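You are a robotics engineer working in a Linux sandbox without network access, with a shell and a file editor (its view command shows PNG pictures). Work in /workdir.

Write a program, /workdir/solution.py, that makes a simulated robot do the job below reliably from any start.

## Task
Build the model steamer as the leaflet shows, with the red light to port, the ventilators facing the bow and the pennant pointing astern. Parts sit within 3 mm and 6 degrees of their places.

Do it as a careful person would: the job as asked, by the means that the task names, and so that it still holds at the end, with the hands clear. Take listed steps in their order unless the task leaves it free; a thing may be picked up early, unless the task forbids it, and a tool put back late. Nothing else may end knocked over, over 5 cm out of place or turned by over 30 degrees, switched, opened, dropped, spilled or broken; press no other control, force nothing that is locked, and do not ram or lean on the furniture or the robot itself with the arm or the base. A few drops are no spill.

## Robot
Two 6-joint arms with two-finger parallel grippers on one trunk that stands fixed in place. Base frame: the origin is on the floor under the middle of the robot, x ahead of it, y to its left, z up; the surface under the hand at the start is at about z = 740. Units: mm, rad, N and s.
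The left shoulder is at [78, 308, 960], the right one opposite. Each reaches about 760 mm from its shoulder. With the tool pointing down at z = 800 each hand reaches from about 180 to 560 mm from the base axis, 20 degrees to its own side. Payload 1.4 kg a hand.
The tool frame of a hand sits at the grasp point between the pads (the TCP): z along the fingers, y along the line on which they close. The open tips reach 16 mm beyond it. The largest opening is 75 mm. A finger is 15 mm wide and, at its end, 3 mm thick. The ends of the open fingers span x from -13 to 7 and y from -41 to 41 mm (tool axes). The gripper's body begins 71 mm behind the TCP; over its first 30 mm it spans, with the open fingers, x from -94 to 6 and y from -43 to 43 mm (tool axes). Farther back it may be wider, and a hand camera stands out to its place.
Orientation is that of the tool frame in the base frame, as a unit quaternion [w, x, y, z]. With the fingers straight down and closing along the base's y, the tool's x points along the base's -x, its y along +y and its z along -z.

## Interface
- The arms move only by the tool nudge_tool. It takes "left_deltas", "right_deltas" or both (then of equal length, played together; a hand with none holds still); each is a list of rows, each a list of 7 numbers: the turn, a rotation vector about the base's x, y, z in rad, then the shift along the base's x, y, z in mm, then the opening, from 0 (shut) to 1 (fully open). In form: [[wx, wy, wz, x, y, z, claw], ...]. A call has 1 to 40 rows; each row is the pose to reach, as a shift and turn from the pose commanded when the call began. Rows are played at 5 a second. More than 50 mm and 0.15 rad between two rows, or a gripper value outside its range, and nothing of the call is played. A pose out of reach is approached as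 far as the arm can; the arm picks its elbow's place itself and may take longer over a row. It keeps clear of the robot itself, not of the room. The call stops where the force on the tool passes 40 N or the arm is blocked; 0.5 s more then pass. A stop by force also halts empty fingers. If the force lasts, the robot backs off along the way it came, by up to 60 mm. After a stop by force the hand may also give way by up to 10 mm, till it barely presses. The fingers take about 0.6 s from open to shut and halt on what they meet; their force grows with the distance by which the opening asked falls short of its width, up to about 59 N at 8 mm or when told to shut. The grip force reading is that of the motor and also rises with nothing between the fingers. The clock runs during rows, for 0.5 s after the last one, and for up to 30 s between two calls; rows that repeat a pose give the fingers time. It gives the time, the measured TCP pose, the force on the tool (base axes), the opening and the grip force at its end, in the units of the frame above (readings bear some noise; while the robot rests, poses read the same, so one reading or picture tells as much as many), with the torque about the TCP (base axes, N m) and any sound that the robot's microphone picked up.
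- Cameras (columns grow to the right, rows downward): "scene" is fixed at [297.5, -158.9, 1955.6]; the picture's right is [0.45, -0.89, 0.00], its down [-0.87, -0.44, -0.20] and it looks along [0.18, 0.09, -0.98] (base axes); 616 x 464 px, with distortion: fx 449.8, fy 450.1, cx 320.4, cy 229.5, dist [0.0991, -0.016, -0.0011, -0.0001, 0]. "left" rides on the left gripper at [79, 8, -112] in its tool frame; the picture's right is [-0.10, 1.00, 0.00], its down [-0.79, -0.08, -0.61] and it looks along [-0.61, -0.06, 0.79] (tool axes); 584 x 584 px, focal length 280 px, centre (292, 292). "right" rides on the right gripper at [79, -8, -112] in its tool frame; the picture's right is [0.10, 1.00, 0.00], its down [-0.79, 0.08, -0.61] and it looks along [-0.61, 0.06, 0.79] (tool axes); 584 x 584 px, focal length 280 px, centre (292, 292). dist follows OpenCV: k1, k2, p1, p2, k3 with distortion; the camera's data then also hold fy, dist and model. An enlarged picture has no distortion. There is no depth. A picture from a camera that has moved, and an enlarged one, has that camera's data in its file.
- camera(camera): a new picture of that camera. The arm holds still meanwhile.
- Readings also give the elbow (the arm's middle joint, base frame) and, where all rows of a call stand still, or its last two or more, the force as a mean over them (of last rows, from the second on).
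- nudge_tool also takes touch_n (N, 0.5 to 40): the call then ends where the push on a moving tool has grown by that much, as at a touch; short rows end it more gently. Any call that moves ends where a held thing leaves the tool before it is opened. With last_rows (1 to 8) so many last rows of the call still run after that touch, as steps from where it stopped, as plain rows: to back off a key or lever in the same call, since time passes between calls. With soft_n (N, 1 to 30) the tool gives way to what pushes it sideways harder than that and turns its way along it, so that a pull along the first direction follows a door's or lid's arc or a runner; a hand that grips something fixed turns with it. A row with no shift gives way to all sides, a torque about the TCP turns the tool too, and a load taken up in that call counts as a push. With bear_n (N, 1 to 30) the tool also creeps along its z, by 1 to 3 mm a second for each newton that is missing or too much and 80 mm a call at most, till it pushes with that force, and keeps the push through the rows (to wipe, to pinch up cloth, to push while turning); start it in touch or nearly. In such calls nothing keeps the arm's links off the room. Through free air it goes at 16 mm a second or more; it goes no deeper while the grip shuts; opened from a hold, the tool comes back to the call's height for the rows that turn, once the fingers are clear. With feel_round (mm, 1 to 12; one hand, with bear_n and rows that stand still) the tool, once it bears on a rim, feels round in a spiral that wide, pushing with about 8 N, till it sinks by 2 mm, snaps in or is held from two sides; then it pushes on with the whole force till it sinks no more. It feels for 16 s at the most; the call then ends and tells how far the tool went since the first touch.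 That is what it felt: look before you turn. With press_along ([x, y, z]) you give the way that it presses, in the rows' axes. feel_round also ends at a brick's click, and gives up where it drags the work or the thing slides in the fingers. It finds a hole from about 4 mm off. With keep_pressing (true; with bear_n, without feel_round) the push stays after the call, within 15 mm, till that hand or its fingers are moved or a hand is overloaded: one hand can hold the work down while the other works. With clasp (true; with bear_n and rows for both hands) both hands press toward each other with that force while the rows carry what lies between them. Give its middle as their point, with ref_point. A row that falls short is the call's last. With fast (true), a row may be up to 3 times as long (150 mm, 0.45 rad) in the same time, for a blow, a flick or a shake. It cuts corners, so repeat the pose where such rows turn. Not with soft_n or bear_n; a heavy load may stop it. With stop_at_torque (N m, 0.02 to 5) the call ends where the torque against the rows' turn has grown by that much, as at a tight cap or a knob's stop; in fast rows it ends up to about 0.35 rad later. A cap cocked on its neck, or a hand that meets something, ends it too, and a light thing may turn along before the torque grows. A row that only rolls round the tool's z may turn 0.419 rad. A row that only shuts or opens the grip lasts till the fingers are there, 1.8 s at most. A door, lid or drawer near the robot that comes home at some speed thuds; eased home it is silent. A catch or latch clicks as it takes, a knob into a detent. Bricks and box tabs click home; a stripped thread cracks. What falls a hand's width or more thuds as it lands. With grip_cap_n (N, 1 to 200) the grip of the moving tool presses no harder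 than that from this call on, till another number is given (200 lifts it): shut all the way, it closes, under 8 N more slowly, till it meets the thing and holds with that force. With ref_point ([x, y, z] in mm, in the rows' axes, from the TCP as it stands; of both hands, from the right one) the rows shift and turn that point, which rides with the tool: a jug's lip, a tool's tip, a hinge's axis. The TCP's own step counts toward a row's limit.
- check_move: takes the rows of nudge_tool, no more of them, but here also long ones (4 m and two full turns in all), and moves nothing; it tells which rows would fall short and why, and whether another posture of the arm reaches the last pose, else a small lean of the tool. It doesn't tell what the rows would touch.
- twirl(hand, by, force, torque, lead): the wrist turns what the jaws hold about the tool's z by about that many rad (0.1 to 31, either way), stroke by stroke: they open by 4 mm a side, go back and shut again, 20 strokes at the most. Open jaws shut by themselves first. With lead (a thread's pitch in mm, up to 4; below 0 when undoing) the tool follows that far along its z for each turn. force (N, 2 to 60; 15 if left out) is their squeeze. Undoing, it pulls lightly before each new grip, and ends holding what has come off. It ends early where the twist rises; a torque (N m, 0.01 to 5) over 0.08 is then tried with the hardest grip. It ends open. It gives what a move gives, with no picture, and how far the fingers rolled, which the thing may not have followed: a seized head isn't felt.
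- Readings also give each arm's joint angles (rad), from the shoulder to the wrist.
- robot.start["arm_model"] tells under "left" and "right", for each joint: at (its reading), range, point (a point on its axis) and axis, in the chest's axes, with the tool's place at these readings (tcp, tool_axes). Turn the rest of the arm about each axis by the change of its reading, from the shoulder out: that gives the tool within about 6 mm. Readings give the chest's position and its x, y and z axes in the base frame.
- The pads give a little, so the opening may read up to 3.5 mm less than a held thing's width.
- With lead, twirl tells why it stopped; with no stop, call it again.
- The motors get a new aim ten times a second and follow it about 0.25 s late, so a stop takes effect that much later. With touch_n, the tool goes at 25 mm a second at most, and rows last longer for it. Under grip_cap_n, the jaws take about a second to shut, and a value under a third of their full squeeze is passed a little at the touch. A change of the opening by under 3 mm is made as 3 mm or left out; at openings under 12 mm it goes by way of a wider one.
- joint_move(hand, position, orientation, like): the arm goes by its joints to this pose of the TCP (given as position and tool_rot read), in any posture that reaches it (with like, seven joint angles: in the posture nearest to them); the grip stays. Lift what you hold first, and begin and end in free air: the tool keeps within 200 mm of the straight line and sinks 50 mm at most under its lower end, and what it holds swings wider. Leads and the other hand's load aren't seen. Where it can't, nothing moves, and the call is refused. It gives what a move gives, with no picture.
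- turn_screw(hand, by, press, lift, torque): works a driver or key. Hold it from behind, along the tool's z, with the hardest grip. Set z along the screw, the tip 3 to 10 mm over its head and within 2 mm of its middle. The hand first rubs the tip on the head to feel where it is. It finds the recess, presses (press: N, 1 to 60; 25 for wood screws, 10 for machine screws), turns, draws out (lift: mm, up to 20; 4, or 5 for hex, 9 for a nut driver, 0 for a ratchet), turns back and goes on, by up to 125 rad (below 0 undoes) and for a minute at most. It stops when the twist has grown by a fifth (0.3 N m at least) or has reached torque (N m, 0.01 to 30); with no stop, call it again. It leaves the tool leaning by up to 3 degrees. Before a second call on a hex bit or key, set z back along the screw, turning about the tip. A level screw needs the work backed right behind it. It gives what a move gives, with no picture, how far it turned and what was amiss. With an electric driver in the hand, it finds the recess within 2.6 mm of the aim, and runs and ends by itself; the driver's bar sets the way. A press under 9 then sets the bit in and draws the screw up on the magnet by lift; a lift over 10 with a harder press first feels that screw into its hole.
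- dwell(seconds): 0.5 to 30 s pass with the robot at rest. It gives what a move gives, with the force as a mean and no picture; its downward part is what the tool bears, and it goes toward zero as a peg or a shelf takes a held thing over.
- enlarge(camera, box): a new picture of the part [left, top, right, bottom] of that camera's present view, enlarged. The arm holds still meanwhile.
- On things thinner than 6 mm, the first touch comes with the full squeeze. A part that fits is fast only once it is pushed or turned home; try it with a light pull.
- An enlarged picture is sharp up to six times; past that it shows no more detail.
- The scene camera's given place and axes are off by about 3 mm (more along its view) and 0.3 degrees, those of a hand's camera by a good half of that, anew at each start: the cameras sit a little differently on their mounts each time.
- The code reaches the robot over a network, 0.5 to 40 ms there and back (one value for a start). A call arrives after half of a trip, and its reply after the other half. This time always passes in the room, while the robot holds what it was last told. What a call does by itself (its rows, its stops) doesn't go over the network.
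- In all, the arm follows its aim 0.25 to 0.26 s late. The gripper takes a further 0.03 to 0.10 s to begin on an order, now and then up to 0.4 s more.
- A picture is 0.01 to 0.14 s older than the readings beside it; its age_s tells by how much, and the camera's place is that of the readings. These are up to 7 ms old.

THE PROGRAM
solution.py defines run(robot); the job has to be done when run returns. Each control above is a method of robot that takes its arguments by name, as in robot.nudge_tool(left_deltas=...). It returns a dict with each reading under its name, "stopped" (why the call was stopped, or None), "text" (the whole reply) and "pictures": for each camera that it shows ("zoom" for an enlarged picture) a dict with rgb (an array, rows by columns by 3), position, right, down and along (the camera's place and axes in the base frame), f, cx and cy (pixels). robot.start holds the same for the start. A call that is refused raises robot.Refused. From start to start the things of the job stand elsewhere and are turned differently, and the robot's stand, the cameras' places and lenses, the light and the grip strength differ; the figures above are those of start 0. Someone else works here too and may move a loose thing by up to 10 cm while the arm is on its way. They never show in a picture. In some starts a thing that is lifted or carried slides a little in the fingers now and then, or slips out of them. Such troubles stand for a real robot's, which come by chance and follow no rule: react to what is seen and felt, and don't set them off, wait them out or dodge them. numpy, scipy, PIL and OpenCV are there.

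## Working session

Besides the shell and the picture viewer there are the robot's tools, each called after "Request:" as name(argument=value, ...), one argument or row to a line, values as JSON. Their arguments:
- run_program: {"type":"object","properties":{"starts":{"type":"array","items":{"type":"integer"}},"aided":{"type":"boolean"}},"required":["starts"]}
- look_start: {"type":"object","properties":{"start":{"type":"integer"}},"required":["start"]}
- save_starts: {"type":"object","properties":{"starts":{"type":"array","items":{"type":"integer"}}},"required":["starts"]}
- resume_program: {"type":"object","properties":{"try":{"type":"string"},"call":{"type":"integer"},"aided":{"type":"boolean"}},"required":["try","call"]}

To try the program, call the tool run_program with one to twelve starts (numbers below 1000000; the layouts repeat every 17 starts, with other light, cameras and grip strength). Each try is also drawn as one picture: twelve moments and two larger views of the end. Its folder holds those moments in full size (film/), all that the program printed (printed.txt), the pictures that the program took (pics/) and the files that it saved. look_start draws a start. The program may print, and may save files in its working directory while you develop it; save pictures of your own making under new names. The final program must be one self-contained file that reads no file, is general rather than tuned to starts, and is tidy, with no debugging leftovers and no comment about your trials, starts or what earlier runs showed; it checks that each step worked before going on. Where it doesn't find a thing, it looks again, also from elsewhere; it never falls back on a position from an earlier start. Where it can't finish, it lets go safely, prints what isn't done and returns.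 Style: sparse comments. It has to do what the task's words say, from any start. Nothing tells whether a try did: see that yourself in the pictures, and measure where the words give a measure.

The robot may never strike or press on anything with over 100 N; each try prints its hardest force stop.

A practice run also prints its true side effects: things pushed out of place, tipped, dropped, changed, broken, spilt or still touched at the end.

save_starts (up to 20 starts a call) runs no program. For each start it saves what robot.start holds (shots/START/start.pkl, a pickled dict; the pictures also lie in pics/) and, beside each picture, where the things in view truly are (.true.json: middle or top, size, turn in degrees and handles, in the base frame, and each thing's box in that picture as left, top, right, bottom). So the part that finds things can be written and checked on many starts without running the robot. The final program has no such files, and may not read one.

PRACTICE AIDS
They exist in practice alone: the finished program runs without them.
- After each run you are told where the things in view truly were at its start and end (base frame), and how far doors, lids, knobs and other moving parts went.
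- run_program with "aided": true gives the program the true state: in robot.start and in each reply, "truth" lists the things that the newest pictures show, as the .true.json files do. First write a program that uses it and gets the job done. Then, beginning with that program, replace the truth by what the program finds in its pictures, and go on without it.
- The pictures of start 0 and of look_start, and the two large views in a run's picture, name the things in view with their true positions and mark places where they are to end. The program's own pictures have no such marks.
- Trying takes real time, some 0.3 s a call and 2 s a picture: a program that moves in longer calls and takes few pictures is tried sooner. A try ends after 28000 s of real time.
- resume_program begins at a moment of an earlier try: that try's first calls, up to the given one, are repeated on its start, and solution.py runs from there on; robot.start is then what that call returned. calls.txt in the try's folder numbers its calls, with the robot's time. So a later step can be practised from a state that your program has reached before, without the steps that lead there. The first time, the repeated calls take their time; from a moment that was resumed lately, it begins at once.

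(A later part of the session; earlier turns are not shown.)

```bash
cd /workdir; cat src/e_arm.py
```

```text
# ---------------------------------------------------------------- the arms

LOWEST = np.array([-140, -80, 27, -86, -86, -116]) * DEG
HIGHEST = np.array([140, 112, 154, 86, 86, 116]) * DEG
FRICTION = np.array([0.28, 0.8, 0.72, 0.55, 0.55, 0.38]) * DEG
STIFFNESS = np.array([80, 80, 80, 10, 10, 10]) * 1000.0
WRIST_TO_TCP = np.array([44.0, 0.0, 166.35])
FOREARM, CRANK = math.hypot(60, 245), math.atan2(60, 245)
OPEN = 75.0


def chain(q):
    """The tool's pose, and a point and the axis of each joint, seen from the arm's foot."""
    A = rz(q[0])
    shoulder = 20 * A[:, 0]
    elbow = shoulder + A @ ry(q[1]) @ (0, 0, 264)
    wrist = elbow + A @ ry(q[1] + q[2]) @ (-60, 0, 245)
    link = A @ ry(q[1] + q[2] + q[3])
    knuckle = wrist + 74 * link[:, 2]
    R = link @ rx(q[4]) @ rz(q[5])
    return (pose(knuckle + R @ WRIST_TO_TCP, R), np.array([np.zeros(3), shoulder, elbow, wrist, knuckle, knuckle]),
            np.array([UP, A[:, 1], A[:, 1], A[:, 1], link[:, 0], R[:, 2]]))


def unchain(T):
    """Joint angles for an array of tool poses; nan where the arm is too short."""
    R = T[..., :3, :3]
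    w = T[..., :3, 3] - R @ WRIST_TO_TCP
    swing = np.arctan2(w[..., 1], w[..., 0])
    c, s = np.cos(swing)[..., None], np.sin(swing)[..., None]
    out, across = c * R[..., 0, :] + s * R[..., 1, :], c * R[..., 1, :] - s * R[..., 0, :]
    pitch = np.arctan2(out[..., 2], R[..., 2, 2]) % (2 * math.pi)
    x, z = np.hypot(w[..., 0], w[..., 1]) - 20 - 74 * np.sin(pitch), w[..., 2] - 74 * np.cos(pitch)
    with np.errstate(invalid='ignore'):
        bend = np.arccos((x * x + z * z - 264 ** 2 - FOREARM ** 2) / (2 * 264 * FOREARM))
    lift = np.arctan2(x, z) - np.arctan2(FOREARM * np.sin(bend), 264 + FOREARM * np.cos(bend))
    return np.stack([swing, lift, bend + CRANK, pitch - lift - bend - CRANK,
                     -np.arcsin(np.clip(across[..., 2], -1, 1)), np.arctan2(across[..., 0], across[..., 1])], -1)


def leeway(q):
    """Degrees to the nearest joint limit."""
    return np.nan_to_num(np.minimum(q - LOWEST, HIGHEST - q).min(-1) / DEG, nan=-99.0)


def weight_torques(q):
    upper, fore, hand = np.sin(q[..., 1]), np.sin(q[..., 1] + q[..., 2] - CRANK), np.sin(q[..., 1:4].sum(-1))
    return np.stack([8.2 * upper + 4.7 * fore + 1.5 * hand, 4.7 * fore + 1.5 * hand, 1.5 * hand], -1)


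def tool(p, yaw=0.0, tilt=0.0):
    return pose(p, rz(yaw) @ ry(math.pi - tilt))


class Trouble(Exception):
    """A step went wrong; the job looks again and goes on from what it sees."""


class Arm:
    """One arm. It learns from its pictures how far the real hand is from where the motors say."""

    FOOT, JOINTS, SAG, MOUNT, PLAY, SLACK = (slice(a, b) for a, b in ((0, 6), (6, 12), (12, 15), (15, 21), (21, 27), (27, 30)))
    DOUBT = np.r_[[0.6 * DEG] * 3, 10, 10, 8, np.array([1, 1, 1.2, 3.5, 3, 3.5]) * DEG, np.array([0.03, 0.07, 0.25]) * DEG,
                  [0.2 * DEG] * 3, [1.7] * 3, np.array([0.2, 0.06, 0.06, 0.1, 0.13, 0.1]) * DEG, [0.35] * 3]

    def __init__(self, robot, hand, gripper):
        self.robot, self.hand, self.gripper, self.side = robot, hand, gripper, 1.0 if hand == 'left' else -1.0
        self.foot = pose((60, 300 * self.side, 960))
        self.error, self.cov = np.zeros(30), np.diag(self.DOUBT ** 2)
        self.error[self.SAG] = np.array([0.05, 0.1, 0.65]) * DEG
        self.q = None
        self.read(robot.start)
        first = robot.start['pictures'][hand]
        self.mount = inv(self.foot @ chain(self.q)[0]) @ camera_pose(first)
        self.f, self.size = first['f'], len(first['rgb'])
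        self.aim, self.claw, self.zeal, self.fingers_found = self.q.copy(), 1.0, np.ones(6), False
        self.held, self.grip, self.first_grip, self.in_step = None, None, None, False

    def read(self, reply):
        j, s = reply[self.hand + '_joint angles'], -self.side
        q = np.array([s * j[0], j[1], j[3], j[4], s * (j[5] - math.pi / 2), s * j[6]])
        w, *xyz = reply[self.hand + '_tool_rot']
        told = pose(reply[self.hand + '_position'], Rotation.from_quat([*xyz, w]).as_matrix())
        self.width = float(reply[self.hand + '_grip_width'])
        T, points, axes = chain(q)
        J, W = np.c_[axes, np.cross(axes, T[:3, 3] - points)].T, spread(0.05, 0.08)
        q = q + np.linalg.solve(J.T @ W @ J + np.eye(6) / (0.04 * DEG) ** 2, J.T @ W @ gap(self.foot @ T, told))
        if self.q is not None:
            moved = np.abs(q - self.q)
            keep = np.ones(30)
            keep[self.PLAY] = np.exp(-moved / (1.0 * DEG) - moved.max() / (30 * DEG))
            keep[self.SLACK] = math.exp(-moved.max() / (10 * DEG))
            self.error *= keep
            self.cov = self.cov * np.outer(keep, keep) + np.diag(self.DOUBT ** 2 * (1 - keep ** 2))
        self.q = q

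    def bent(self, q):
        out = self.error[self.JOINTS] + self.error[self.PLAY] + 0 * q
        out[..., 1:4] += weight_torques(q) * self.error[self.SAG]
        return out

    def base(self):
        e = self.error
        return pose(self.foot[:3, 3] + e[3:6] + e[self.SLACK], rotmat(e[:3]))

    def pose(self, q=None):
        q = self.q if q is None else q
        return self.base() @ chain(q + self.bent(q))[0]

    def eye(self):
        e = self.error[self.MOUNT]
        return twist(e, self.mount[:3, 3]) @ self.mount

    def solve(self, T):
        q = unchain(inv(self.base()) @ T)
        return q - self.bent(q - self.error[self.JOINTS])

    def jacobian(self, point, q=None):
        q = self.q if q is None else q
        base = self.base()
        _, points, axes = chain(q + self.bent(q))
        axes = axes @ base[:3, :3].T
        return np.c_[axes, np.cross(axes, point - apply(base, points))].T

    def limb(self, q):
        """For each row of joint angles, points along the underside of the wrist and the forearm."""
        q = q + self.bent(q)
        upper, fore, link = (np.stack([np.sin(a), np.cos(a)], -1) for a in (q[:, 1], q[:, 1:3].sum(1) - CRANK, q[:, 1:4].sum(1)))
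        wrist = 264 * upper + FOREARM * fore + (20, 0)
        line = np.stack([wrist + 74 * link, wrist + 37 * link, *[wrist - k * fore for k in (0, 35, 70, 110)]], 1)
        c, s = np.cos(q[:, :1]), np.sin(q[:, :1])
        return apply(self.base(), np.concatenate([np.stack([c * line[..., 0] - s * y, s * line[..., 0] + c * y, line[..., 1] - 42], -1)
                                                  for y in (-22, 22)], 1))

    def sensitivity(self, point, with_arm=True):
        """How each unknown error turns the camera about a point and shifts it there."""
        T, J = self.pose(), self.jacobian(point)
        R, lens = T[:3, :3], apply(T, self.mount[:3, 3])
        H = np.zeros((6, 30))
        H[:3, 15:18], H[3:, 15:18], H[3:, 18:21] = R, np.cross(R.T, point - lens).T, R
        if with_arm:
            H[:3, :3], H[3:, :3] = np.eye(3), np.cross(np.eye(3), point - self.foot[:3, 3]).T
            H[3:, 3:6] = H[3:, self.SLACK] = np.eye(3)
            H[:, self.JOINTS] = H[:, self.PLAY] = J
            H[:, self.SAG] = J[:, 1:4] * weight_torques(self.q)
        return H

    def learn(self, camera, pivot, info, with_arm=True):
        """Takes in where the camera was found, from evidence of that weight about the pivot."""
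        H = self.sensitivity(pivot, with_arm)
        S, gain = H @ self.cov @ H.T, self.cov @ H.T
        before = self.pose()
        for _ in range(3):
            now = (self.pose() if with_arm else before) @ self.eye()
            self.error += gain @ np.linalg.solve(S, motion(camera @ inv(now), pivot))
        self.cov -= gain @ np.linalg.solve(info @ S + np.eye(6), info) @ gain.T
        self.cov = (self.cov + self.cov.T) / 2

    def camera(self):
        return self.pose() @ self.eye()

    def doubt(self, pivot, with_arm=True):
        H = self.sensitivity(pivot, with_arm)
        return H @ self.cov @ H.T

    def play(self, path, opening=None):
        """Commands a row of joint angles after another."""
        if opening is not None:
            self.claw = min(1.0, max(0.0, opening / OPEN))
        for first in range(0, len(path), 40):
            some, origin = path[first:first + 40], chain(self.aim)[0]
            rows = [[*gap(origin, chain(q)[0]).tolist(), self.claw] for q in some]
            reply = self.robot.nudge_tool(**{self.hand + '_deltas': rows})
            self.read(reply)
            self.aim = np.array(some[-1])
            if reply['stopped'] or np.abs(self.q - self.aim).max() > 10 * DEG:
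                self.aim, self.in_step = self.q.copy(), False
                raise Trouble(f"the arm stopped short: {reply['stopped']}")
            if self.held and self.width < 2.5:
                raise Trouble('the part has left the fingers')

    def jump(self, q):
        """Goes to joint angles by an absolute order, which also tells what the arm is aiming at."""
        T = self.foot @ chain(q)[0]
        x, y, z, w = Rotation.from_matrix(T[:3, :3]).as_quat().tolist()
        s = -self.side
        like = [float(a) for a in (s * q[0], q[1], 0, q[2], q[3], s * q[4] + math.pi / 2, s * q[5])]
        self.read(self.robot.joint_move(hand=self.hand, position=T[:3, 3].tolist(), orientation=[w, x, y, z], like=like))
        self.aim, self.in_step = np.array(q), True

    def rows(self, via, step):
        """Splits a path in joint space into rows of about step mm."""
        path, last = [], via[0]
        for q in via[1:]:
            move = gap(chain(last)[0], chain(q)[0])
            n = int(max(norm(move[3:]) / step, norm(move[:3]) / (0.003 * step), np.abs(q - last).max() / (0.003 * step))) + 1
            path += [last + (q - last) * (i + 1) / n for i in range(n)]
            last = q
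        return path

    def follow(self, via, step=35.0, opening=None):
        """Moves through joint angles, leaning into each joint's friction on the way."""
        path = np.array([self.q, *self.rows([self.q, *via], step)])
        lean = FRICTION * np.clip(np.diff(path, axis=0) / (0.04 * DEG), -1, 1)
        ahead = list(path[1:] + lean)
        rows = self.rows([self.aim, self.q + lean[0], *ahead, ahead[-1], path[-1]], 47.0)
        self.play(rows, opening)

    def glide(self, T, step=8.0):
        """Moves the tool along a straight line."""
        start = self.pose()
        move = gap(start, T)
        n = int(norm(move[3:]) / 10) + 1
        via = self.solve(np.array([twist(move * (i + 1) / n, start[:3, 3]) @ start for i in range(n)]))
        via = list(itertools.takewhile(lambda q: leeway(q) > -4, via))
        if not via:
            raise Trouble('out of reach')
        self.follow(via, step)

    def sink(self, depth):
        """Lowers the tool by the shoulder alone, so that the other joints stay where their friction holds them."""
        self.follow([self.q - np.eye(6)[1] * depth / self.jacobian(self.pose()[:3, 3])[5, 1]], 1.5)

    def bear(self, T, force):
        """Aims the tool at the pose T and presses down with about that force more, then eases off."""
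        q = self.solve(T)
        if np.isnan(q).any():
            return
        q -= self.jacobian(T[:3, 3], q)[5] * force / STIFFNESS
        self.play([*self.rows([self.aim, q], 4.0), q])
        self.play(self.rows([self.aim, self.q], 10.0))

    def tap(self, wanted):
        """Moves sticking joints a little by a short pulse, and learns how hard each needs to be tapped."""
        before = self.q.copy()
        pulse = np.sign(wanted) * (1.25 * FRICTION + np.abs(wanted) * (4.0, 2.0, 2.6, 2.3, 2.5, 2.5)) * self.zeal
        rest = before + wanted
        self.play(self.rows([self.aim, before, before + np.clip(pulse, -3 * DEG, 3 * DEG), rest, rest], 47.0))
        for j in np.flatnonzero(wanted):
            share = (self.q[j] - before[j]) / wanted[j]
            self.zeal[j] = np.clip(self.zeal[j] * (1 + 0.18 * np.clip(1 - share, -1, 1)), 0.7, 2.0)

    def trim(self, offset, T, weight, tries=8):
        """Brings the frame at offset from the tool to the pose T, until the weighted error is below one."""
        for _ in range(tries):
            now = self.pose() @ offset
            miss, J = weight @ gap(now, T), weight @ self.jacobian(now[:3, 3])
            if norm(miss) < 1:
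                return True
            options = []
            for count in (1, 2, 3, 4, 6):
                for joints in map(list, itertools.combinations(range(6), count)):
                    A = J[:, joints]
                    dq = np.linalg.solve(A.T @ A + np.diag(0.02 * (A * A).sum(0) + 10), A.T @ miss)
                    scatter = norm(A, axis=0) * np.hypot(0.13 * FRICTION[joints] + 0.04 * DEG, 0.25 * dq)
                    blocked = (self.q[joints] + dq < LOWEST[joints]) | (self.q[joints] + dq > HIGHEST[joints])
                    options.append((norm(miss - A @ dq) ** 2 + norm(scatter) ** 2 + 1e3 * blocked.any(), joints, dq))
            _, joints, dq = min(options, key=lambda option: option[0])
            wanted = np.zeros(6)
            wanted[joints] = dq
            if np.abs(dq).max() > 0.8 * DEG:
                self.follow([self.q + wanted], 8.0)
            else:
                self.tap(wanted)
        return norm(weight @ gap(self.pose() @ offset, T)) < 1

    def picture(self, data):
        return self.mount_picture(Picture(data))

    def mount_picture(self, pic):
        pic.T, pic.hand = self.camera(), self.gripper.bodies(inv(self.eye()), self.width, 1.2)
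        return pic

    def shoot(self):
        return self.picture(self.robot.camera(camera=self.hand)['pictures'][self.hand])

    def enlarge(self, centre, half):
        half = min(max(half, self.size / 12), self.size / 2)
        centre = np.clip(centre, half, self.size - half)
        box = [int(round(v)) for v in (*(centre - half), *(centre + half))]
        return self.picture(self.robot.enlarge(camera=self.hand, box=box)['pictures']['zoom'])

    def zoom(self, point, radius):
        x, y, depth = apply(inv(self.camera()), point)
        return self.enlarge(self.size / 2 + self.f * np.array([x, y]) / depth, self.f * radius / depth)
```

```bash
cd /workdir; cat src/a_math.py src/b_shape.py src/c_kit.py
```

```text
"""Builds the model steamer: finds the parts by fitting their shapes to pictures, then sets them by sight."""
import itertools
import math

import cv2
import numpy as np
from scipy.spatial import ConvexHull
from scipy.spatial.transform import Rotation

# ---------------------------------------------------------------- poses

DEG = math.pi / 180
UP = np.array([0.0, 0.0, 1.0])
norm = np.linalg.norm


def rx(a):
    c, s = math.cos(a), math.sin(a)
    return np.array([[1, 0, 0], [0, c, -s], [0, s, c]])


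def ry(a):
    c, s = math.cos(a), math.sin(a)
    return np.array([[c, 0, s], [0, 1, 0], [-s, 0, c]])


def rz(a):
    c, s = math.cos(a), math.sin(a)
    return np.array([[c, -s, 0], [s, c, 0], [0, 0, 1]])


def rotmat(w):
    return cv2.Rodrigues(np.array(w, float))[0]


def rotvec(R):
    return Rotation.from_matrix(R).as_rotvec()


def pose(p=(0, 0, 0), R=None):
    T = np.eye(4)
    T[:3, 3] = p
    if R is not None:
        T[:3, :3] = R
    return T


def inv(T):
    return pose(-T[:3, :3].T @ T[:3, 3], T[:3, :3].T)


def apply(T, P):
    return np.asarray(P, float) @ T[:3, :3].T + T[:3, 3]


def shifted(T, d):
    return pose(T[:3, 3] + d, T[:3, :3])


def twist(x, pivot):
    """The motion that turns by x[:3] about the pivot and shifts by x[3:]."""
    R = rotmat(x[:3])
    return pose(pivot - R @ pivot + x[3:], R)


def gap(A, B):
    """Turn and shift, in the outer axes, that take pose A to pose B."""
    return np.r_[rotvec(B[:3, :3] @ A[:3, :3].T), B[:3, 3] - A[:3, 3]]


def motion(move, pivot):
    """The inverse of twist."""
    return gap(pose(pivot), move @ pose(pivot))


def unit(v):
    return v / max(norm(v), 1e-9)


def wrap(a):
    return (a + math.pi) % (2 * math.pi) - math.pi


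def thinned(points, cell):
    return points[np.unique(np.floor(points / cell), axis=0, return_index=True)[1]]


def yaw_of(T):
    return math.atan2(T[1, 0], T[0, 0])


def tilt_of(T):
    return math.acos(max(-1.0, min(1.0, T[2, 2])))


# ---------------------------------------------------------------- shapes made of convex solids


def box(x0, x1, y0, y1, z0, z1):
    return np.array(list(itertools.product((x0, x1), (y0, y1), (z0, z1))), float)


def block(lx, ly, z0, z1, x=0.0, y=0.0):
    return box(x - lx / 2, x + lx / 2, y - ly / 2, y + ly / 2, z0, z1)


def lathe(profile, x=0.0, y=0.0, n=32):
    a = np.arange(n) * 2 * math.pi / n
    return np.array([(x + r * math.cos(t), y + r * math.sin(t), z) for r, z in profile for t in a])


def rod(r, z0, z1, x=0.0, y=0.0, n=32):
    return lathe([(r, z0), (r, z1)], x, y, n)


def mirrored(rows):
    return np.array([(x, s * y, z) for x, y, z in rows for s in (1, -1)], float)


# Usual log(red / green), log(blue / green) and log brightness of each colour, and how much they vary.
COLOURS = {
    'white': ((0.03, -0.09, 5.1), (0.07, 0.08, 0.45)), 'grey': ((-0.07, 0.01, 4.55), (0.06, 0.06, 0.35)),
    'dark': ((0.02, -0.1, 3.7), (0.11, 0.15, 0.55)), 'blue': ((-0.45, 0.37, 4.2), (0.2, 0.13, 0.55)),
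    'brass': ((0.13, -0.92, 3.9), (0.16, 0.27, 0.7)), 'brown': ((0.38, -0.33, 4.24), (0.08, 0.08, 0.3)),
    'green': ((-0.65, -0.68, 4.1), (0.35, 0.18, 0.5)), 'orange': ((0.55, -0.5, 4.6), (0.11, 0.14, 0.3)),
    'red': ((1.05, -0.36, 3.9), (0.33, 0.2, 0.5)), 'teak': ((0.42, -0.54, 3.8), (0.12, 0.14, 0.4)),
    'yellow': ((0.24, -0.66, 4.6), (0.08, 0.14, 0.45)), 'wood': ((0.15, -0.31, 4.95), (0.06, 0.08, 0.3)),
    'shade': ((0.2, -0.39, 4.55), (0.06, 0.07, 0.3)), 'glare': ((0.06, -0.19, 5.42), (0.05, 0.06, 0.13)),
    'mat': ((-0.26, -0.17, 4.0), (0.07, 0.06, 0.4)),
}


class Shape:
    """Convex solids (points, colour), with samples along their edges and on their faces."""

    def __init__(self, solids, step=1.0):
        self.solids = [np.asarray(points, float) for points, _ in solids]
        self.points = np.vstack(self.solids)
        self.low, self.high = self.points.min(0), self.points.max(0)
        self.centre = (self.low + self.high) / 2
        self.radius = norm(self.points - self.centre, axis=1).max()
        hulls = [ConvexHull(points) for points in self.solids]
        self.planes = [np.unique(h.equations.round(5), axis=0) for h in hulls]
        self.boxes = np.array([(points.min(0), points.max(0)) for points in self.solids])
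        rng = np.random.default_rng(0)
        edges, faces, first = [], [], 0
        for k, (hull, (points, colour)) in enumerate(zip(hulls, solids)):
            normals = hull.equations[:, :3]
            for i, corners in enumerate(hull.simplices):
                for c, j in enumerate(hull.neighbors[i]):
                    if j > i and normals[i] @ normals[j] < 0.99999:
                        a, b = np.delete(corners, c)
                        length = norm(points[a] - points[b])
                        n = max(1, round(length / step))
                        edges += [(first + a, first + b, (m + 0.5) / n, length / n, *normals[i], *normals[j])
                                  for m in range(n) if length > 0.3]
                tri = points[corners]
                area = norm(np.cross(tri[1] - tri[0], tri[2] - tri[0])) / 2
                n = int(area / (2 * step) ** 2 + rng.random())
                faces += [(*p, *normals[i], k) for p in rng.dirichlet((1, 1, 1), n) @ tri]
            first += len(points)
        edges, faces = rng.permutation(np.array(edges)), rng.permutation(np.array(faces))
        self.ends, self.share, self.length = edges[:, :2].astype(int), edges[:, 2:3], edges[:, 3]
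        self.n1, self.n2 = edges[:, 4:7], edges[:, 7:10]
        a, b = self.points[self.ends[:, 0]], self.points[self.ends[:, 1]]
        self.edge, self.along = a + (b - a) * self.share, (b - a) / norm(b - a, axis=1)[:, None]
        self.crease = (self.n1 * self.n2).sum(1) < math.cos(33 * DEG)
        faces = faces[self.distance(faces[:, :3] + 0.06 * faces[:, 3:6]) > 0.03]
        self.skin, self.skin_normal = faces[:, :3], faces[:, 3:6]
        self.skin_colour = np.array([list(COLOURS).index(solids[int(k)][1]) for k in faces[:, 6]])
        self.patch = (2 * step) ** 2

    def distance(self, P, reach=10.0):
        """About how far points lie outside the shape, up to reach."""
        out = np.full(len(P), float(reach))
        for planes, (low, high) in zip(self.planes, self.boxes):
            near = np.flatnonzero(((P > low - reach) & (P < high + reach)).all(1))
            if len(near):
                Q = P[near]
                boxed = norm(np.maximum(np.maximum(low - Q, Q - high), 0), axis=1)
                d = (Q @ planes[:, :3].T + planes[:, 3]).max(1)
                out[near] = np.minimum(out[near], np.where(d > 0, np.maximum(d, boxed), d))
        return out

    def hides(self, eye, P, margin=0.0):
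        """Which points the shape hides from the eye."""
        hidden = np.zeros(len(P), bool)
        rays = P - eye
        reach = norm(rays, axis=1)
        rays = rays / reach[:, None]
        middles = self.boxes.mean(1) - eye
        radii = norm(self.boxes[:, 1] - self.boxes[:, 0], axis=1) / 2 + margin
        ahead = rays @ middles.T
        close = ((middles ** 2).sum(1) - ahead ** 2 < radii ** 2) & (ahead - radii < reach[:, None])
        for k in np.flatnonzero(close.any(0)):
            i, planes = np.flatnonzero(close[:, k] & ~hidden), self.planes[k]
            slope = rays[i] @ planes[:, :3].T
            slope[np.abs(slope) < 1e-9] = 1e-9
            t = (margin - planes[:, :3] @ eye - planes[:, 3]) / slope
            enter = np.where(slope < 0, t, 0).max(1)
            leave = np.where(slope > 0, t, np.inf).min(1)
            hidden[i] = enter < np.minimum(leave - 0.05, reach[i] - 0.4)
        return hidden


# ---------------------------------------------------------------- the kit
# Ship axes: x to the bow, y to port, z up from the mat. A part's origin is the middle of its foot.

MAT_TOP, MAT_THICK, MAIN_DECK = 750.0, 10.0, 84.6
MAT = (-378.9, 378.9, -264.0, 63.6)
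TABLE = (-594.0, 594.0, -289.0, 494.0)
SHEER = [(-220, 0.01), (-218, 10.7), (-212, 20.7), (-200, 31.5), (-185, 39.6), (-160, 47.2), (-130, 50.1), (60, 50.1),
         (100, 48.0), (130, 42.6), (160, 33.1), (185, 21.8), (205, 10.2), (220.2, 0.01)]
RACK_HOLES = {'foremast': (230, -240, 0), 'mainmast': (280, -240, 0), 'flagstaff': (330, -240, 0)}
BIG = ('boat deck', 'saloon', *RACK_HOLES)


def peg(x, y, z, r, h, bevel=1.2):
    return lathe([(r, z), (r, z + h - bevel), (r - bevel, z + h)], x, y, 20), 'wood'


def hole(r, z, x=0.0, y=0.0):
    return rod(r, z - 0.1, z + 0.1, x, y, 24), 'dark'


def slipway():
    """What stands fast: the hull on its stand, the mat and the rack."""
    z = MAIN_DECK
    return [(mirrored([(x, y, h) for x, y in SHEER for h in (z, z - 6.4)]), 'wood'),
            hole(2.95, z, -208), hole(4.9, z, -148), hole(4.9, z, 145),
            (block(27, 38, z, z + 6.6, -118), 'brown'), (block(27, 38, z, z + 6.6, 108), 'brown'),
            peg(-35, 0, z, 2.6, 39.5), peg(25, 0, z, 2.6, 39.5), peg(178, 0, z, 2.8, 10.3),
            peg(-178, 12, z, 2.3, 8.3), peg(-178, -12, z, 2.3, 8.3),
            (block(317, 87.6, 0, 11.3), 'dark'), (box(*MAT, -1, 0), 'mat'), (box(210, 350, -255, -225, 0, 20), 'wood')]


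def trim():
    """The bits that stand fast and have neither the table's colour nor the mat's."""
    rim = [(mirrored([(x, y + 1, MAIN_DECK - h) for x, y in SHEER for h in (6, 7)]), 'dark')]
    return rim + slipway()[:-2] + slipway()[-1:]


def belly():
    rows = [(x * k, y * k * k, z) for x, y in SHEER for k, z in ((0.995, 76), (0.98, 52))]
    return [(mirrored(rows + [(-170, 10, 22), (185, 2, 22), (-120, 30, 24), (100, 30, 24)]), 'dark')]


def easel():
    return [(np.array([(x, y, z) for x in (105, 560) for y, z in ((140, -10), (295, 295), (340, -10))], float), 'white')]


def saloon():
    windows = [(block(9.7, 0.4, 12.2, 20.8, 20 * k, y), 'dark') for k in range(-3, 4) for y in (28, -28)]
    return [(block(150, 56, 0, 28), 'white'), hole(3.05, 28, 30), hole(3.05, 28, -30), *windows]


def boat_deck():
    pegs = ((-61, 38, 2.1, 7), (-33, 38, 2.1, 7), (22, 38, 3.1, 10), (72, 41, 2.6, 8), (63, 12, 2.6, 10))
    return [(block(170, 98, 0, 4.7), 'brown'), (box(-66, 36, -13, 13, 4.7, 19.7), 'white'), peg(14, 0, 19.7, 5, 16, 1.5),
            *[(block(11.7, 15.8, 19.6, 19.9, x), 'dark') for x in (-52, -34, -16)],
            *[peg(x, s * y, 4.7, r, h) for x, y, r, h in pegs for s in (1, -1)]]


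def wheelhouse():
    return [(block(29.8, 43.8, 0, 28), 'teak'), (block(29.8, 43.8, 28, 30), 'white'), peg(0, 0, 30, 2.9, 8),
            *[(block(0.4, 10, 14.7, 24, x, y), 'dark') for x in (14.9, -14.9) for y in (-13, 0, 13)],
            *[(block(18.2, 0.4, 14.7, 24, 0, y), 'dark') for y in (21.9, -21.9)]]


def cabin():
    ports = [(rod(2.8, y - 0.2, y + 0.2, 0, 11.6, 20)[:, [0, 2, 1]], 'dark') for y in (21.9, -21.9)]
    return [(block(27.9, 43.8, 0, 20.1), 'white'), (block(27.9, 43.8, 20.1, 22), 'grey'), *ports]


def hatch():
    return [(block(34, 45.9, 0, 15.7), 'grey'), *[(block(2.1, 45, 15.6, 16, x), 'dark') for x in (8, -8)]]


def funnel():
    bands = (0, 35.7, 41, 50.7, 56, 67.9)
    return [(rod(12.9, a, b), c) for a, b, c in zip(bands, bands[1:], ('dark', 'white', 'red', 'white', 'dark'))]


def binnacle():
    return [(lathe([(7.45, 0), (7.45, 12.8), (7.0, 15.6), (6.0, 17.9), (4.1, 19.8), (0.5, 20)]), 'brass')]


def capstan():
    return [(lathe([(9, 0), (9, 3.3), (6, 9)]), 'blue'), (rod(6.5, 3, 14), 'blue'), (rod(11, 14, 18.9), 'blue')]


def side_light(colour):
    return [(rod(6.45, 0, 3), 'brass'), (lathe([(6.45, 3), (6.45, 14.9), (3.05, 19)]), colour)]


def barrel():
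    return [(rod(9, 0, 16), 'white'), (rod(3.6, -0.1, 16.1), 'dark')]


def ventilator():
    ahead = pose((0, 0, 35), ry(math.pi / 2))
    cowl = lathe([(3, -7.1), (7.4, -2.2), (8.95, 8)])
    return [(rod(6.3, 0, 31.2), 'yellow'), (apply(ahead, cowl), 'yellow'), (apply(ahead, rod(8.85, 7.9, 8.2)), 'red')]


def lifeboat():
    def ring(z, beam, length):
        lines = ((0, 10.1), (10, 9.45), (19, 7.8), (26, 5.4), (30.5, 3), (33, 0.3))
        return [(s * x * length / 33, y * beam, z) for x, y in lines for s in (1, -1)]
    ridge = [(s * x, 0.4, z) for x, z in ((10, 22.6), (30.5, 21)) for s in (1, -1)]
    return [(block(41.7, 12.8, 0, 9.9), 'teak'), (mirrored(ring(18.8, 1, 33) + ridge), 'orange'),
            (mirrored(ring(18.8, 1, 33) + ring(12.7, 0.92, 31.3) + ring(7.8, 0.57, 26.5)), 'white')]


def foremast():
    return [(lathe([(3.4, 0), (4.9, 1.5), (5.1, 105)]), 'yellow'), (rod(7.05, 105, 108), 'yellow'),
            (lathe([(3.6, 108), (3.6, 151.5), (2.1, 153)]), 'yellow')]


def mainmast():
    return [(lathe([(3.3, 0), (4.8, 1.5), (4.8, 99.7)]), 'teak'), (lathe([(4.8, 99.7), (2.9, 145)]), 'dark')]


def flagstaff():
    return [(lathe([(2.1, 0), (3.1, 1), (3.1, 80)]), 'white'),
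            (mirrored([(3.1, 0.7, 58.4), (3.1, 0.7, 78), (36, 0.7, 68)]), 'red')]


class Kind:
    """A sort of part: its shape, the turns that leave it the same, its ways of lying and where to pinch it."""

    def __init__(self, solids, order, step, pinch_at, pinch_turns=(0,), leans=(0,), pegs_apart=0.0, widest=68.0):
        self.shape, self.round, self.pegs_apart, self.widest = Shape(solids, step), order > 2, pegs_apart, widest
        self.same = np.array([pose(R=rz(2 * math.pi * k / order)) for k in range(order)])
        self.pinch_at, self.pinch_turns, self.leans = np.array(pinch_at, float), pinch_turns, leans
        volumes = [ConvexHull(points).volume for points in self.shape.solids]
        self.mass_centre = np.average(self.shape.boxes.mean(1), 0, volumes)
        self.rests = self.find_rests()
        surface = np.vstack([self.shape.points, self.shape.edge, self.shape.skin])
        self.rim = thinned(surface, self.shape.radius / 3.5)

    def apart(self, T, others):
        """About how far the part's ends would move from one pose to each of the others."""
        centre = self.shape.centre
        shift = norm(others[:, :3, :3] @ centre + others[:, :3, 3] - apply(T, centre), axis=1)
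        turn = norm(others[:, :3, 2] - T[:3, 2], axis=1)
        if not self.round:
            turn += norm(others[:, None, :3, 0] - self.same[:, :3, 0] @ T[:3, :3].T, axis=2).min(1)
        return shift + turn * self.shape.radius

    def tipping(self, rest):
        """How far the part can be tilted from a way of lying and still rock back."""
        points = (self.shape.points - self.mass_centre) @ rest[:3, :3].T
        foot = points[points[:, 2] < points[:, 2].min() + 0.1]
        return min(math.atan2((foot @ rz(k * math.pi / 8)[0]).max(), -foot[0, 2]) for k in range(16))

    def find_rests(self):
        """The poses in which it lies still on a level top, upright first."""
        points, rests, downs = self.shape.points - self.mass_centre, [np.eye(4)], [-UP]
        facets = ConvexHull(points).equations
        for *down, depth in facets[np.argsort(-facets[:, 3])]:
            R = Rotation.align_vectors([-UP], [down])[0].as_matrix()
            rocked = [rz(k * math.pi / 4) @ (0.16, 0, -1) @ R for k in range(8)]
            steady = min((points @ unit(d)).max() for d in rocked) > -depth - 0.03
            if steady and (self.same[:, :3, :3] @ down @ np.transpose(downs)).max() < 0.9:
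                downs.append(down)
                rests.append(pose((*-(R @ self.mass_centre)[:2], -(self.shape.points @ R[2]).min()), R))
        return rests


def make_kinds():
    def axis(*heights):
        return [(0, 0, z) for z in heights]

    def leans(most, step):
        return range(-most, most + 1, step)
    square, around = (0, 90), range(0, 360, 15)
    return {
        'saloon': Kind(saloon(), 2, 1.5, [(x, 0, z) for x in (-30, 0, 30) for z in (14, 18)], (0,), leans(30, 6), 60),
        'boat deck': Kind(boat_deck(), 1, 1.2, [(14, 0, 28), (14, 0, 31), (-50, 0, 14), (-15, 0, 14), (22, 0, 14)], around, leans(15, 15), 60, 28),
        'funnel': Kind(funnel(), 24, 0.8, axis(25, 36, 48, 58)),
        'wheelhouse': Kind(wheelhouse(), 2, 0.7, axis(15, 20, 24), square, leans(18, 6), 24),
        'lifeboat': Kind(lifeboat(), 2, 0.7, axis(13, 15, 17), square, leans(40, 8), 28),
        'ventilator': Kind(ventilator(), 1, 0.5, axis(14, 20, 34), around, leans(16, 16)),
        'binnacle': Kind(binnacle(), 24, 0.4, axis(7, 9.5, 12)),
        'green light': Kind(side_light('green'), 24, 0.4, axis(7, 9.5, 12), (0,), leans(16, 8)),
        'red light': Kind(side_light('red'), 48, 0.4, axis(7, 9.5, 12), (0,), leans(16, 8)),
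        'capstan': Kind(capstan(), 24, 0.5, axis(12, 16)),
        'stern cabin': Kind(cabin(), 2, 0.7, axis(11, 14, 17), square, leans(18, 6), 24),
        'hatch cover': Kind(hatch(), 2, 0.7, axis(8, 10, 12), square, leans(24, 6), 40),
        'flagstaff': Kind(flagstaff(), 1, 0.5, axis(36, 46, 72), around, widest=7),
        'mainmast': Kind(mainmast(), 24, 0.7, axis(42, 55, 70, 90)),
        'foremast': Kind(foremast(), 24, 0.7, axis(42, 55, 70, 90, 130)),
        'lamp': Kind(barrel(), 24, 0.4, axis(7, 9.5, 12)),
    }


# The leaflet's order: the part, what carries it, its place there, its turn, and how far it slides home.
LEAFLET = [
    ('saloon', None, (-5, 0, MAIN_DECK), 0, 39.5),
    ('boat deck', None, (-5, 0, MAIN_DECK + 28), 0, 11.5),
    ('funnel', 'boat deck', (14, 0, 19.7), 0, 16),
    ('wheelhouse', 'boat deck', (63, 0, 4.7), 0, 10),
    ('lifeboat', 'boat deck', (-47, 38, 4.7), 0, 7),
    ('lifeboat', 'boat deck', (-47, -38, 4.7), 0, 7),
    ('ventilator', 'boat deck', (22, 38, 4.7), 0, 10),
    ('ventilator', 'boat deck', (22, -38, 4.7), 0, 10),
    ('red light', 'boat deck', (72, 41, 4.7), 0, 8),
    ('green light', 'boat deck', (72, -41, 4.7), 0, 8),
    ('binnacle', 'wheelhouse', (0, 0, 30), 0, 8),
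    ('capstan', None, (178, 0, MAIN_DECK), 0, 10.3),
    ('hatch cover', None, (-118, 0, MAIN_DECK), 0, 6.6),
    ('hatch cover', None, (108, 0, MAIN_DECK), 0, 6.6),
    ('stern cabin', None, (-178, 0, MAIN_DECK), 0, 8.3),
    ('foremast', None, (145, 0, MAIN_DECK - 20), 0, 20),
    ('mainmast', None, (-148, 0, MAIN_DECK - 20), 0, 20),
    ('flagstaff', None, (-208, 0, MAIN_DECK - 16), 180, 16),
    ('lamp', 'foremast', (0, 0, 108), 0, 45),
]
```

```bash
cd /workdir; cat src/f_hand.py src/g_site.py
```

```text
# ---------------------------------------------------------------- the hand, free space and grasps


class Hand:
    """The gripper's shape in tool axes."""

    def __init__(self):
        rings = [[(x, y, z) for x in (front, back) for y in (0, thick)] for z, front, back, thick in
                 ((16, 6.2, -5.3, 2.8), (1.6, 7.2, -18, 4.7), (-13.4, 8.2, -27.3, 6.7), (-40, 11, -44, 14.4))]
        blade = [np.array(a + b) for a, b in zip(rings, rings[1:])]
        root = [(x, y, z) for x, z, thick in ((11, -57, 19.5), (-60, -57, 19.5), (-60, -31, 13)) for y in (0, thick)]
        solids = [*blade[:2], np.array(rings[2] + root), box(-92, -58, 0, 24, -60, -41)]
        self.fingers, self.blades = ([Shape([(s * (1, side, 1), 'dark') for s in some], step) for side in (1, -1)]
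                                     for some, step in ((solids, 1.2), (blade, 0.5)))
        for shape in self.blades:
            shape.length[(np.abs(shape.along[:, 2]) < 0.05) & (shape.edge[:, 2] < 15)] = 0
        palm = [(box(-94, 6, -43, 43, -101, -57), 'dark'), (rod(31, -200, -101, -44, 0, 12), 'dark')]
        self.palm = Shape(palm, 2.5)
        self.body = Shape([*palm, (box(70, 102, -24, 24, -138, -106), 'dark'), (box(-14, 72, -12, 12, -132, -116), 'dark')], 2.5)
        finger = np.vstack([self.fingers[0].points, self.fingers[0].edge, self.fingers[0].skin])
        low = finger[:, 2] > -8
        self.tip = thinned(finger[low], 3.0)
        self.finger = np.vstack([self.tip, thinned(finger[~low], 8.0)])
        self.rest = thinned(np.vstack([self.body.points, self.body.edge, self.body.skin]), 14.0)

    def points(self, width):
        finger = self.finger + (0, width / 2, 0)
        return np.vstack([finger, finger * (1, -1, 1), self.rest])

    def corners(self, width):
        finger = self.fingers[0].points + (0, width / 2, 0)
        return np.vstack([finger, finger * (1, -1, 1), self.body.points])

    def from_trunk(self, Ts):
        """How far the hand, at each pose, stays ahead of the space that the robot keeps free around itself."""
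        return (Ts[:, 0, :3] @ self.body.points.T).min(1) + Ts[:, 0, 3] - 150 + np.maximum(np.abs(Ts[:, 1, 3]) - 420, 0)

    def bodies(self, T, width, margin=0.0):
        fingers = [(f, T @ pose((0, s * width / 2, 0)), margin) for f, s in zip(self.fingers, (1, -1))]
        return [*fingers, (self.palm, T, margin)]

    @staticmethod
    def pad_depth(x, z):
        """How far inside the outline of a finger a point lies."""
        return np.minimum(np.minimum(7.2 - x - 0.07 * z, 16 - z),
                          np.minimum(0.75 * (x + 5.3) - 0.66 * (z - 16), 0.85 * (x + 18) - 0.53 * (z - 1.6)))


class Room:
    """The heights of all that stands on the table, also swollen by several margins."""

    CELL, CORNER, SIZE = 1.5, np.array([60.0, -800.0]), (720, 1066)
    SWELL = (0, 1, 2, 3, 5, 8, 13)

    def __init__(self, bodies, seated=None):
        """Whatever a seated (shape, pose) slides over is left out."""
        heights = np.full(self.SIZE, MAT_TOP - MAT_THICK, np.float32)
        for shape, T in bodies:
            for points, planes in zip(shape.solids, shape.planes):
                self.add(heights, apply(T, points), planes @ inv(T))
        if seated:
            shape, T = seated
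            covered = np.zeros(self.SIZE, np.float32)
            self.add(covered, apply(T, shape.solids[0]), shape.planes[0] @ inv(T))
            heights[covered > 0] = np.minimum(heights[covered > 0], T[2, 3])
        self.heights, self.levels = heights, []
        for more in np.diff((0, *self.SWELL)):
            y, x = np.mgrid[-more:more + 1, -more:more + 1]
            heights = cv2.dilate(heights, (np.hypot(x, y) < more + 0.5).astype(np.uint8))
            self.levels.append(heights.ravel())

    def add(self, heights, points, planes):
        low = np.clip((points[:, :2].min(0) - self.CORNER) / self.CELL - 1, 0, self.SIZE).astype(int)
        high = np.clip((points[:, :2].max(0) - self.CORNER) / self.CELL + 2, 0, self.SIZE).astype(int)
        x, y = (self.CORNER[k] + self.CELL * np.arange(low[k], high[k]) for k in (0, 1))
        top, bottom = np.full((len(x), len(y)), points[:, 2].max()), -np.inf
        for a, b, c, d in planes:
            z = (0.4 * math.hypot(a, b) - d - a * x[:, None] - b * y) / (c if abs(c) > 1e-4 else 1e-4)
            top, bottom = (np.minimum(top, z), bottom) if c > -1e-4 else (top, np.maximum(bottom, z))
        patch = heights[low[0]:high[0], low[1]:high[1]]
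        patch[:] = np.maximum(patch, np.where(top >= bottom, top, 0))

    def cells(self, P):
        i = np.clip((P[..., 0] - self.CORNER[0]) / self.CELL + 0.5, 0, self.SIZE[0] - 1).astype(np.int32)
        j = np.clip((P[..., 1] - self.CORNER[1]) / self.CELL + 0.5, 0, self.SIZE[1] - 1).astype(np.int32)
        return i * self.SIZE[1] + j

    def hit(self, eye, ray, above):
        """Where a ray first comes within a height of what stands below it."""
        P = eye + np.outer(np.arange(40, 900, 1.5), unit(ray))
        below = P[:, 2] < self.heights.ravel()[self.cells(P)] + above
        return P[below.argmax() if below.any() else -1]

    def above(self, P):
        """For each set of points, their least height above whatever stands near them."""
        return (P[..., 2] - self.levels[-1][self.cells(P)]).min(-1)

    def clearance(self, Ts, points, steep=1.0):
        """The free margin around points carried at each pose, up to 19.5 mm; room beneath counts steep times."""
        out = np.empty(len(Ts))
        points = points.astype(np.float32)
        for first in range(0, len(Ts), 200):
            T = Ts[first:first + 200].astype(np.float32)
            P = points @ T[:, :3, :3].transpose(0, 2, 1) + T[:, None, :3, 3]
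            cells = self.cells(P)
            out[first:first + 200] = np.max([np.minimum(max(n * self.CELL, 0.5), steep * (P[..., 2] - level[cells]).min(1))
                                             for n, level in zip(self.SWELL, self.levels)], 0)
        return out


class Grasps:
    """Ways to pinch a part: the tool's poses in the part's axes, the widths, and a cost for flimsiness."""

    def __init__(self, found):
        self.T, self.width, self.cost = (np.array(column) for column in zip(*found))

    def only(self, chosen):
        return Grasps(zip(self.T[chosen], self.width[chosen], self.cost[chosen]))


def judge_pinch(P, mass_centre, hand, most_skew):
    """The middle, the width and the cost of pinching points P, given in tool axes; None if that is unsound."""
    depth = hand.pad_depth(P[:, 0], P[:, 2])
    inner, near = P[depth > 0.3], P[depth > -2.2]
    if len(inner) < 10:
        return None
    low, high = inner[:, 1].min(), inner[:, 1].max()
    middle, width = (low + high) / 2, high - low
    beyond = max(low - near[:, 1].min(), near[:, 1].max() - high)
    if beyond > 1.8 or width < 4:
        return None
    one, other = inner[inner[:, 1] < low + 0.5][:, ::2], inner[inner[:, 1] > high - 0.5][:, ::2]
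    skew = norm(np.maximum(np.maximum(one.min(0) - other.max(0), other.min(0) - one.max(0)), 0)) / width
    behind = P[P[:, 2] < -36][::3] - (0, middle, 0)
    if skew > most_skew or len(behind) and hand.body.distance(behind, 6.0).min() < 6:
        return None
    patch = norm(one.std(0)) + norm(other.std(0))
    contact = (one.mean(0) + other.mean(0)) / 2
    overhang, margin = norm(contact - mass_centre[::2]), hand.pad_depth(*contact)
    return middle, width, (6 * skew + (3 + overhang / 8) / (1 + patch) + 4 * max(0, 1 - margin / 4.5) + beyond
                           + max(0, width - 60) / 6)


def pinches(kind, hand, turns, anchors, most_skew, up):
    """For each turn of the hand (with its cost): the soundest pinch, and sound ones that keep the hand far off."""
    pad_spots = np.array([(0.5, 0, 12), (-4, 0, 10), (0, 0, 8), (-9, 0, 4), (-1.5, 0, 3), (-4, 0, -2), (2.8, 0, 12), (3, 0, 6)])
    surface = thinned(np.vstack([kind.shape.edge, kind.shape.skin]), max(0.8, kind.shape.radius / 45))
    found = []
    for R, extra in turns:
        turned, sound = surface @ R, []
        for anchor in anchors @ R:
            close = turned[(norm((turned - anchor)[:, ::2], axis=1) < 45) | (turned[:, 2] < anchor[2] - 30)]
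            for origin in anchor - pad_spots:
                grasp = judge_pinch(close - origin, kind.mass_centre @ R - origin, hand, most_skew)
                if grasp and grasp[1] < kind.widest:
                    sound.append((pose(R @ (origin + (0, grasp[0], 0)), R), grasp[1], grasp[2] + extra))
        likings = [(0, 0, 0), 0.15 * up, 0.8 * up, 3 * up, -0.3 * R[:, 2], -0.5 * up * np.sign(R[:, 2] @ up)] if sound else []
        found += [sound[i] for i in {np.argmin([cost - T[:3, 3] @ liking for T, _, cost in sound]) for liking in likings}]
    return found


def find_grasps(kind, hand):
    """Pinches across the part's sides."""
    pitches = [*range(-168, -100, 12), *range(-96, 97, 6), *range(108, 181, 12)]
    turns = [(rz(turn * DEG) @ rx(lean * DEG) @ ry(math.pi - pitch * DEG), (lean / 18) ** 2)
             for turn, lean, pitch in itertools.product(kind.pinch_turns, kind.leans, pitches) if not lean or -40 < pitch < 80]
    return pinches(kind, hand, turns, kind.pinch_at, 0.3, UP)


def rough_grasps(kind, hand, T):
    """Level pinches from all sides of a part that has fallen over; it may turn as the fingers shut."""
    turns = [(T[:3, :3].T @ tool((0, 0, 0), yaw * DEG, pitch * DEG)[:3, :3], 4.0)
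             for yaw in range(0, 360, 10) for pitch in range(-24, 55, 12)]
    return pinches(kind, hand, turns, np.array([kind.mass_centre, kind.shape.centre + 1.2 * T[2, :3]]), 0.75, T[2, :3])


# ---------------------------------------------------------------- what stands on the table, and moving among it


class Part:
    def __init__(self, name, kind, T):
        self.name, self.kind, self.shape, self.T = name, kind, kind.shape, T
        self.step, self.stopovers, self.failed, self.refused = None, 0, [], False

    def middle(self):
        return apply(self.T, self.shape.centre)


class Site:
    """The ship, the parts and the two arms."""

    def __init__(self, robot):
        self.robot, self.hand, self.kinds = robot, Hand(), make_kinds()
        self.slipway, self.belly, self.easel = Shape(slipway(), 1.2), Shape(belly(), 8), Shape(easel(), 20)
        self.unknown = Shape([(box(-600, 600, -300, 300, 0, 85), 'dark'), (box(200, 380, -270, -210, 0, 160), 'dark')], 50)
        self.ship_parts = Shape(trim(), 8)
        self.arms = [Arm(robot, hand, self.hand) for hand in ('left', 'right')]
        self.ship, self.parts, self.surveyed = None, [], False
        self.scene, self.surveys, self.mislaid, self.pinches = None, 0, [], {}
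        watch(self)  #D

    def other(self, arm):
        return self.arms[1 - self.arms.index(arm)]

    def grasps(self, part):
        """The ways to pinch a part; those like ones that have failed cost more."""
        if part.name not in self.pinches:
            self.pinches[part.name] = find_grasps(part.kind, self.hand)
        rough = rough_grasps(part.kind, self.hand, part.T) if part.T[2, 2] < 0.98 and part in self.lying() else []
        grasps = Grasps(self.pinches[part.name] + rough)
        for T in part.failed:
            unlike = norm(grasps.T[:, None, :3, :3] - part.kind.same[:, :3, :3] @ T[:3, :3], axis=(2, 3)).min(1)
            grasps.cost += 4 * np.exp(-(unlike / 0.3) ** 2)
        return grasps

    def carrier(self, step):
        """The shape and the pose of what a step's part sits on."""
        name = LEAFLET[step][1]
        if name is None:
            return self.slipway, self.ship
        return next(((p.shape, p.T) for p in self.parts if p.name == name and p.step is not None), None)

    def seat(self, step):
        _, _, offset, turn, _ = LEAFLET[step]
        return self.carrier(step)[1] @ pose(offset, rz(turn * DEG))

    def fixtures(self):
        return [(self.slipway, self.ship), *[(p.shape, p.T) for p in self.parts if p.step is not None]]

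    def lying(self, but=None):
        held = [arm.held for arm in self.arms]
        return [p for p in self.parts if p is not but and p not in held]

    def room(self, but=None, surveyed=False, step=None):
        if self.ship is None:
            return Room([])
        fast = [self.slipway, self.easel] + [self.unknown] * (not (self.surveyed or surveyed))
        return Room([*[(shape, self.ship) for shape in fast], *[(p.shape, p.T) for p in self.lying(but)]],
                    None if step is None else (but.shape, self.seat(step)))

    def blockers(self, arm, but=(), fixtures=True):
        """All that may hide something from a camera."""
        bodies = [(p.shape, p.T, 0.5) for p in self.lying() if p not in but and (fixtures or p.step is None)]
        bodies += [(self.belly, self.ship, 0.0)] + [(self.slipway, self.ship, -0.3)] * fixtures
        if arm and arm.held and arm.held not in but:
            bodies.append((arm.held.shape, arm.pose() @ arm.grip, 1.0))
        return bodies

    def carried(self, arm, width):
        points = self.hand.points(width)
        if arm.held:
            points = np.vstack([points, apply(arm.grip, thinned(arm.held.shape.edge, 6.0))])
        return points

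    def travel(self, arm, goal, room, opening=None):
        """Moves an arm to joint angles by the shortest of several ways that keeps clear of everything."""
        if np.isnan(goal).any():
            raise Trouble('out of reach')
        if not arm.in_step or np.abs(arm.q - arm.aim).max() > 2.5 * DEG:
            arm.jump(np.clip(arm.q, LOWEST, HIGHEST))
        points = self.carried(arm, arm.width if opening is None else max(opening, arm.width))
        start, best = arm.q, None
        raises = np.array([(0, 0), (7, 0), (14, 0), (24, 0), (36, 0), (24, 20), (40, 25), (55, 25)]) * DEG
        ups = [np.array([0, -back, fold, 0, 0, 0]) for back, fold in raises]
        ways = [[start, *np.clip([start + a, goal + b], LOWEST, HIGHEST), goal] for a in ups for b in ups]
        ends = room.clearance(np.array([arm.pose(start), arm.pose(goal)]), points)
        for way in sorted(ways, key=lambda way: norm(np.diff(way, axis=0), axis=1).sum()):
            qs = np.array([start, *arm.rows(way, 12.0)])
            Ts = np.array([arm.pose(q) for q in qs])
            gone = np.r_[0, np.cumsum(norm(np.diff(Ts[:, :3, 3], axis=0), axis=1))]
            wanted = np.minimum(19, np.minimum(ends[0] - 1.6 + 0.2 * gone, ends[1] - 1.6 + 0.2 * (gone[-1] - gone)))
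            ahead, under = self.hand.from_trunk(Ts), room.above(arm.limb(qs))
            lack = max((wanted - room.clearance(Ts, points)).max(),
                       *[(min(0, a[0], a[-1]) - a.min()) / 4 for a in (ahead, under)])
            if best is None or lack < best[0] - 0.5:
                best = lack, way
            if lack <= 0:
                break
        if best[0] > 10:
            raise Trouble('no free way')
        note('  travel lack', round(best[0], 1)) if best[0] > 2 else 0  #D
        arm.follow(best[1][1:], opening=opening)

    def park(self, arm, room=None):
        q = unchain(inv(arm.foot) @ tool((180, 560 * arm.side, 1040), 62 * DEG * arm.side, 15 * DEG))
        if np.abs(arm.q - q).max() > 5 * DEG:
            self.travel(arm, q, room or self.room())

    def viewpoint(self, arm, target, distance, room, tilt=15, turn=0):
        """Joint angles that show the target from about that far, with the tool tilted and turned about so."""
        radial = math.atan2(*(target - arm.foot[:3, 3])[1::-1])
        sight = unit(np.array([-0.2, 0, 1]))
        options = np.array(list(itertools.product((0.7, 0.85, 1, 1.2, 1.4), range(-30, 61, 10), range(-80, 81, 20))))
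        Ts = np.array([tool(target, radial + b * DEG, a * DEG) @ pose(-arm.mount[:3, 3] - sight * distance * k)
                       for k, a, b in options])
        qs = arm.solve(Ts)
        cost = 6 * np.abs(options[:, 0] - 1) + np.abs(options[:, 1] - tilt) / 15 + np.abs(options[:, 2] - turn) / 30
        good = np.flatnonzero((leeway(qs) > 3) & (np.hypot(*(Ts[:, :2, 3] - arm.foot[:2, 3]).T) > 150) & (Ts[:, 0, 3] > 190))
        good = good[room.clearance(Ts[good], self.carried(arm, OPEN)) > 19]
        if not len(good):
            raise Trouble('no place to look from')
        return qs[good[cost[good].argmin()]]
```

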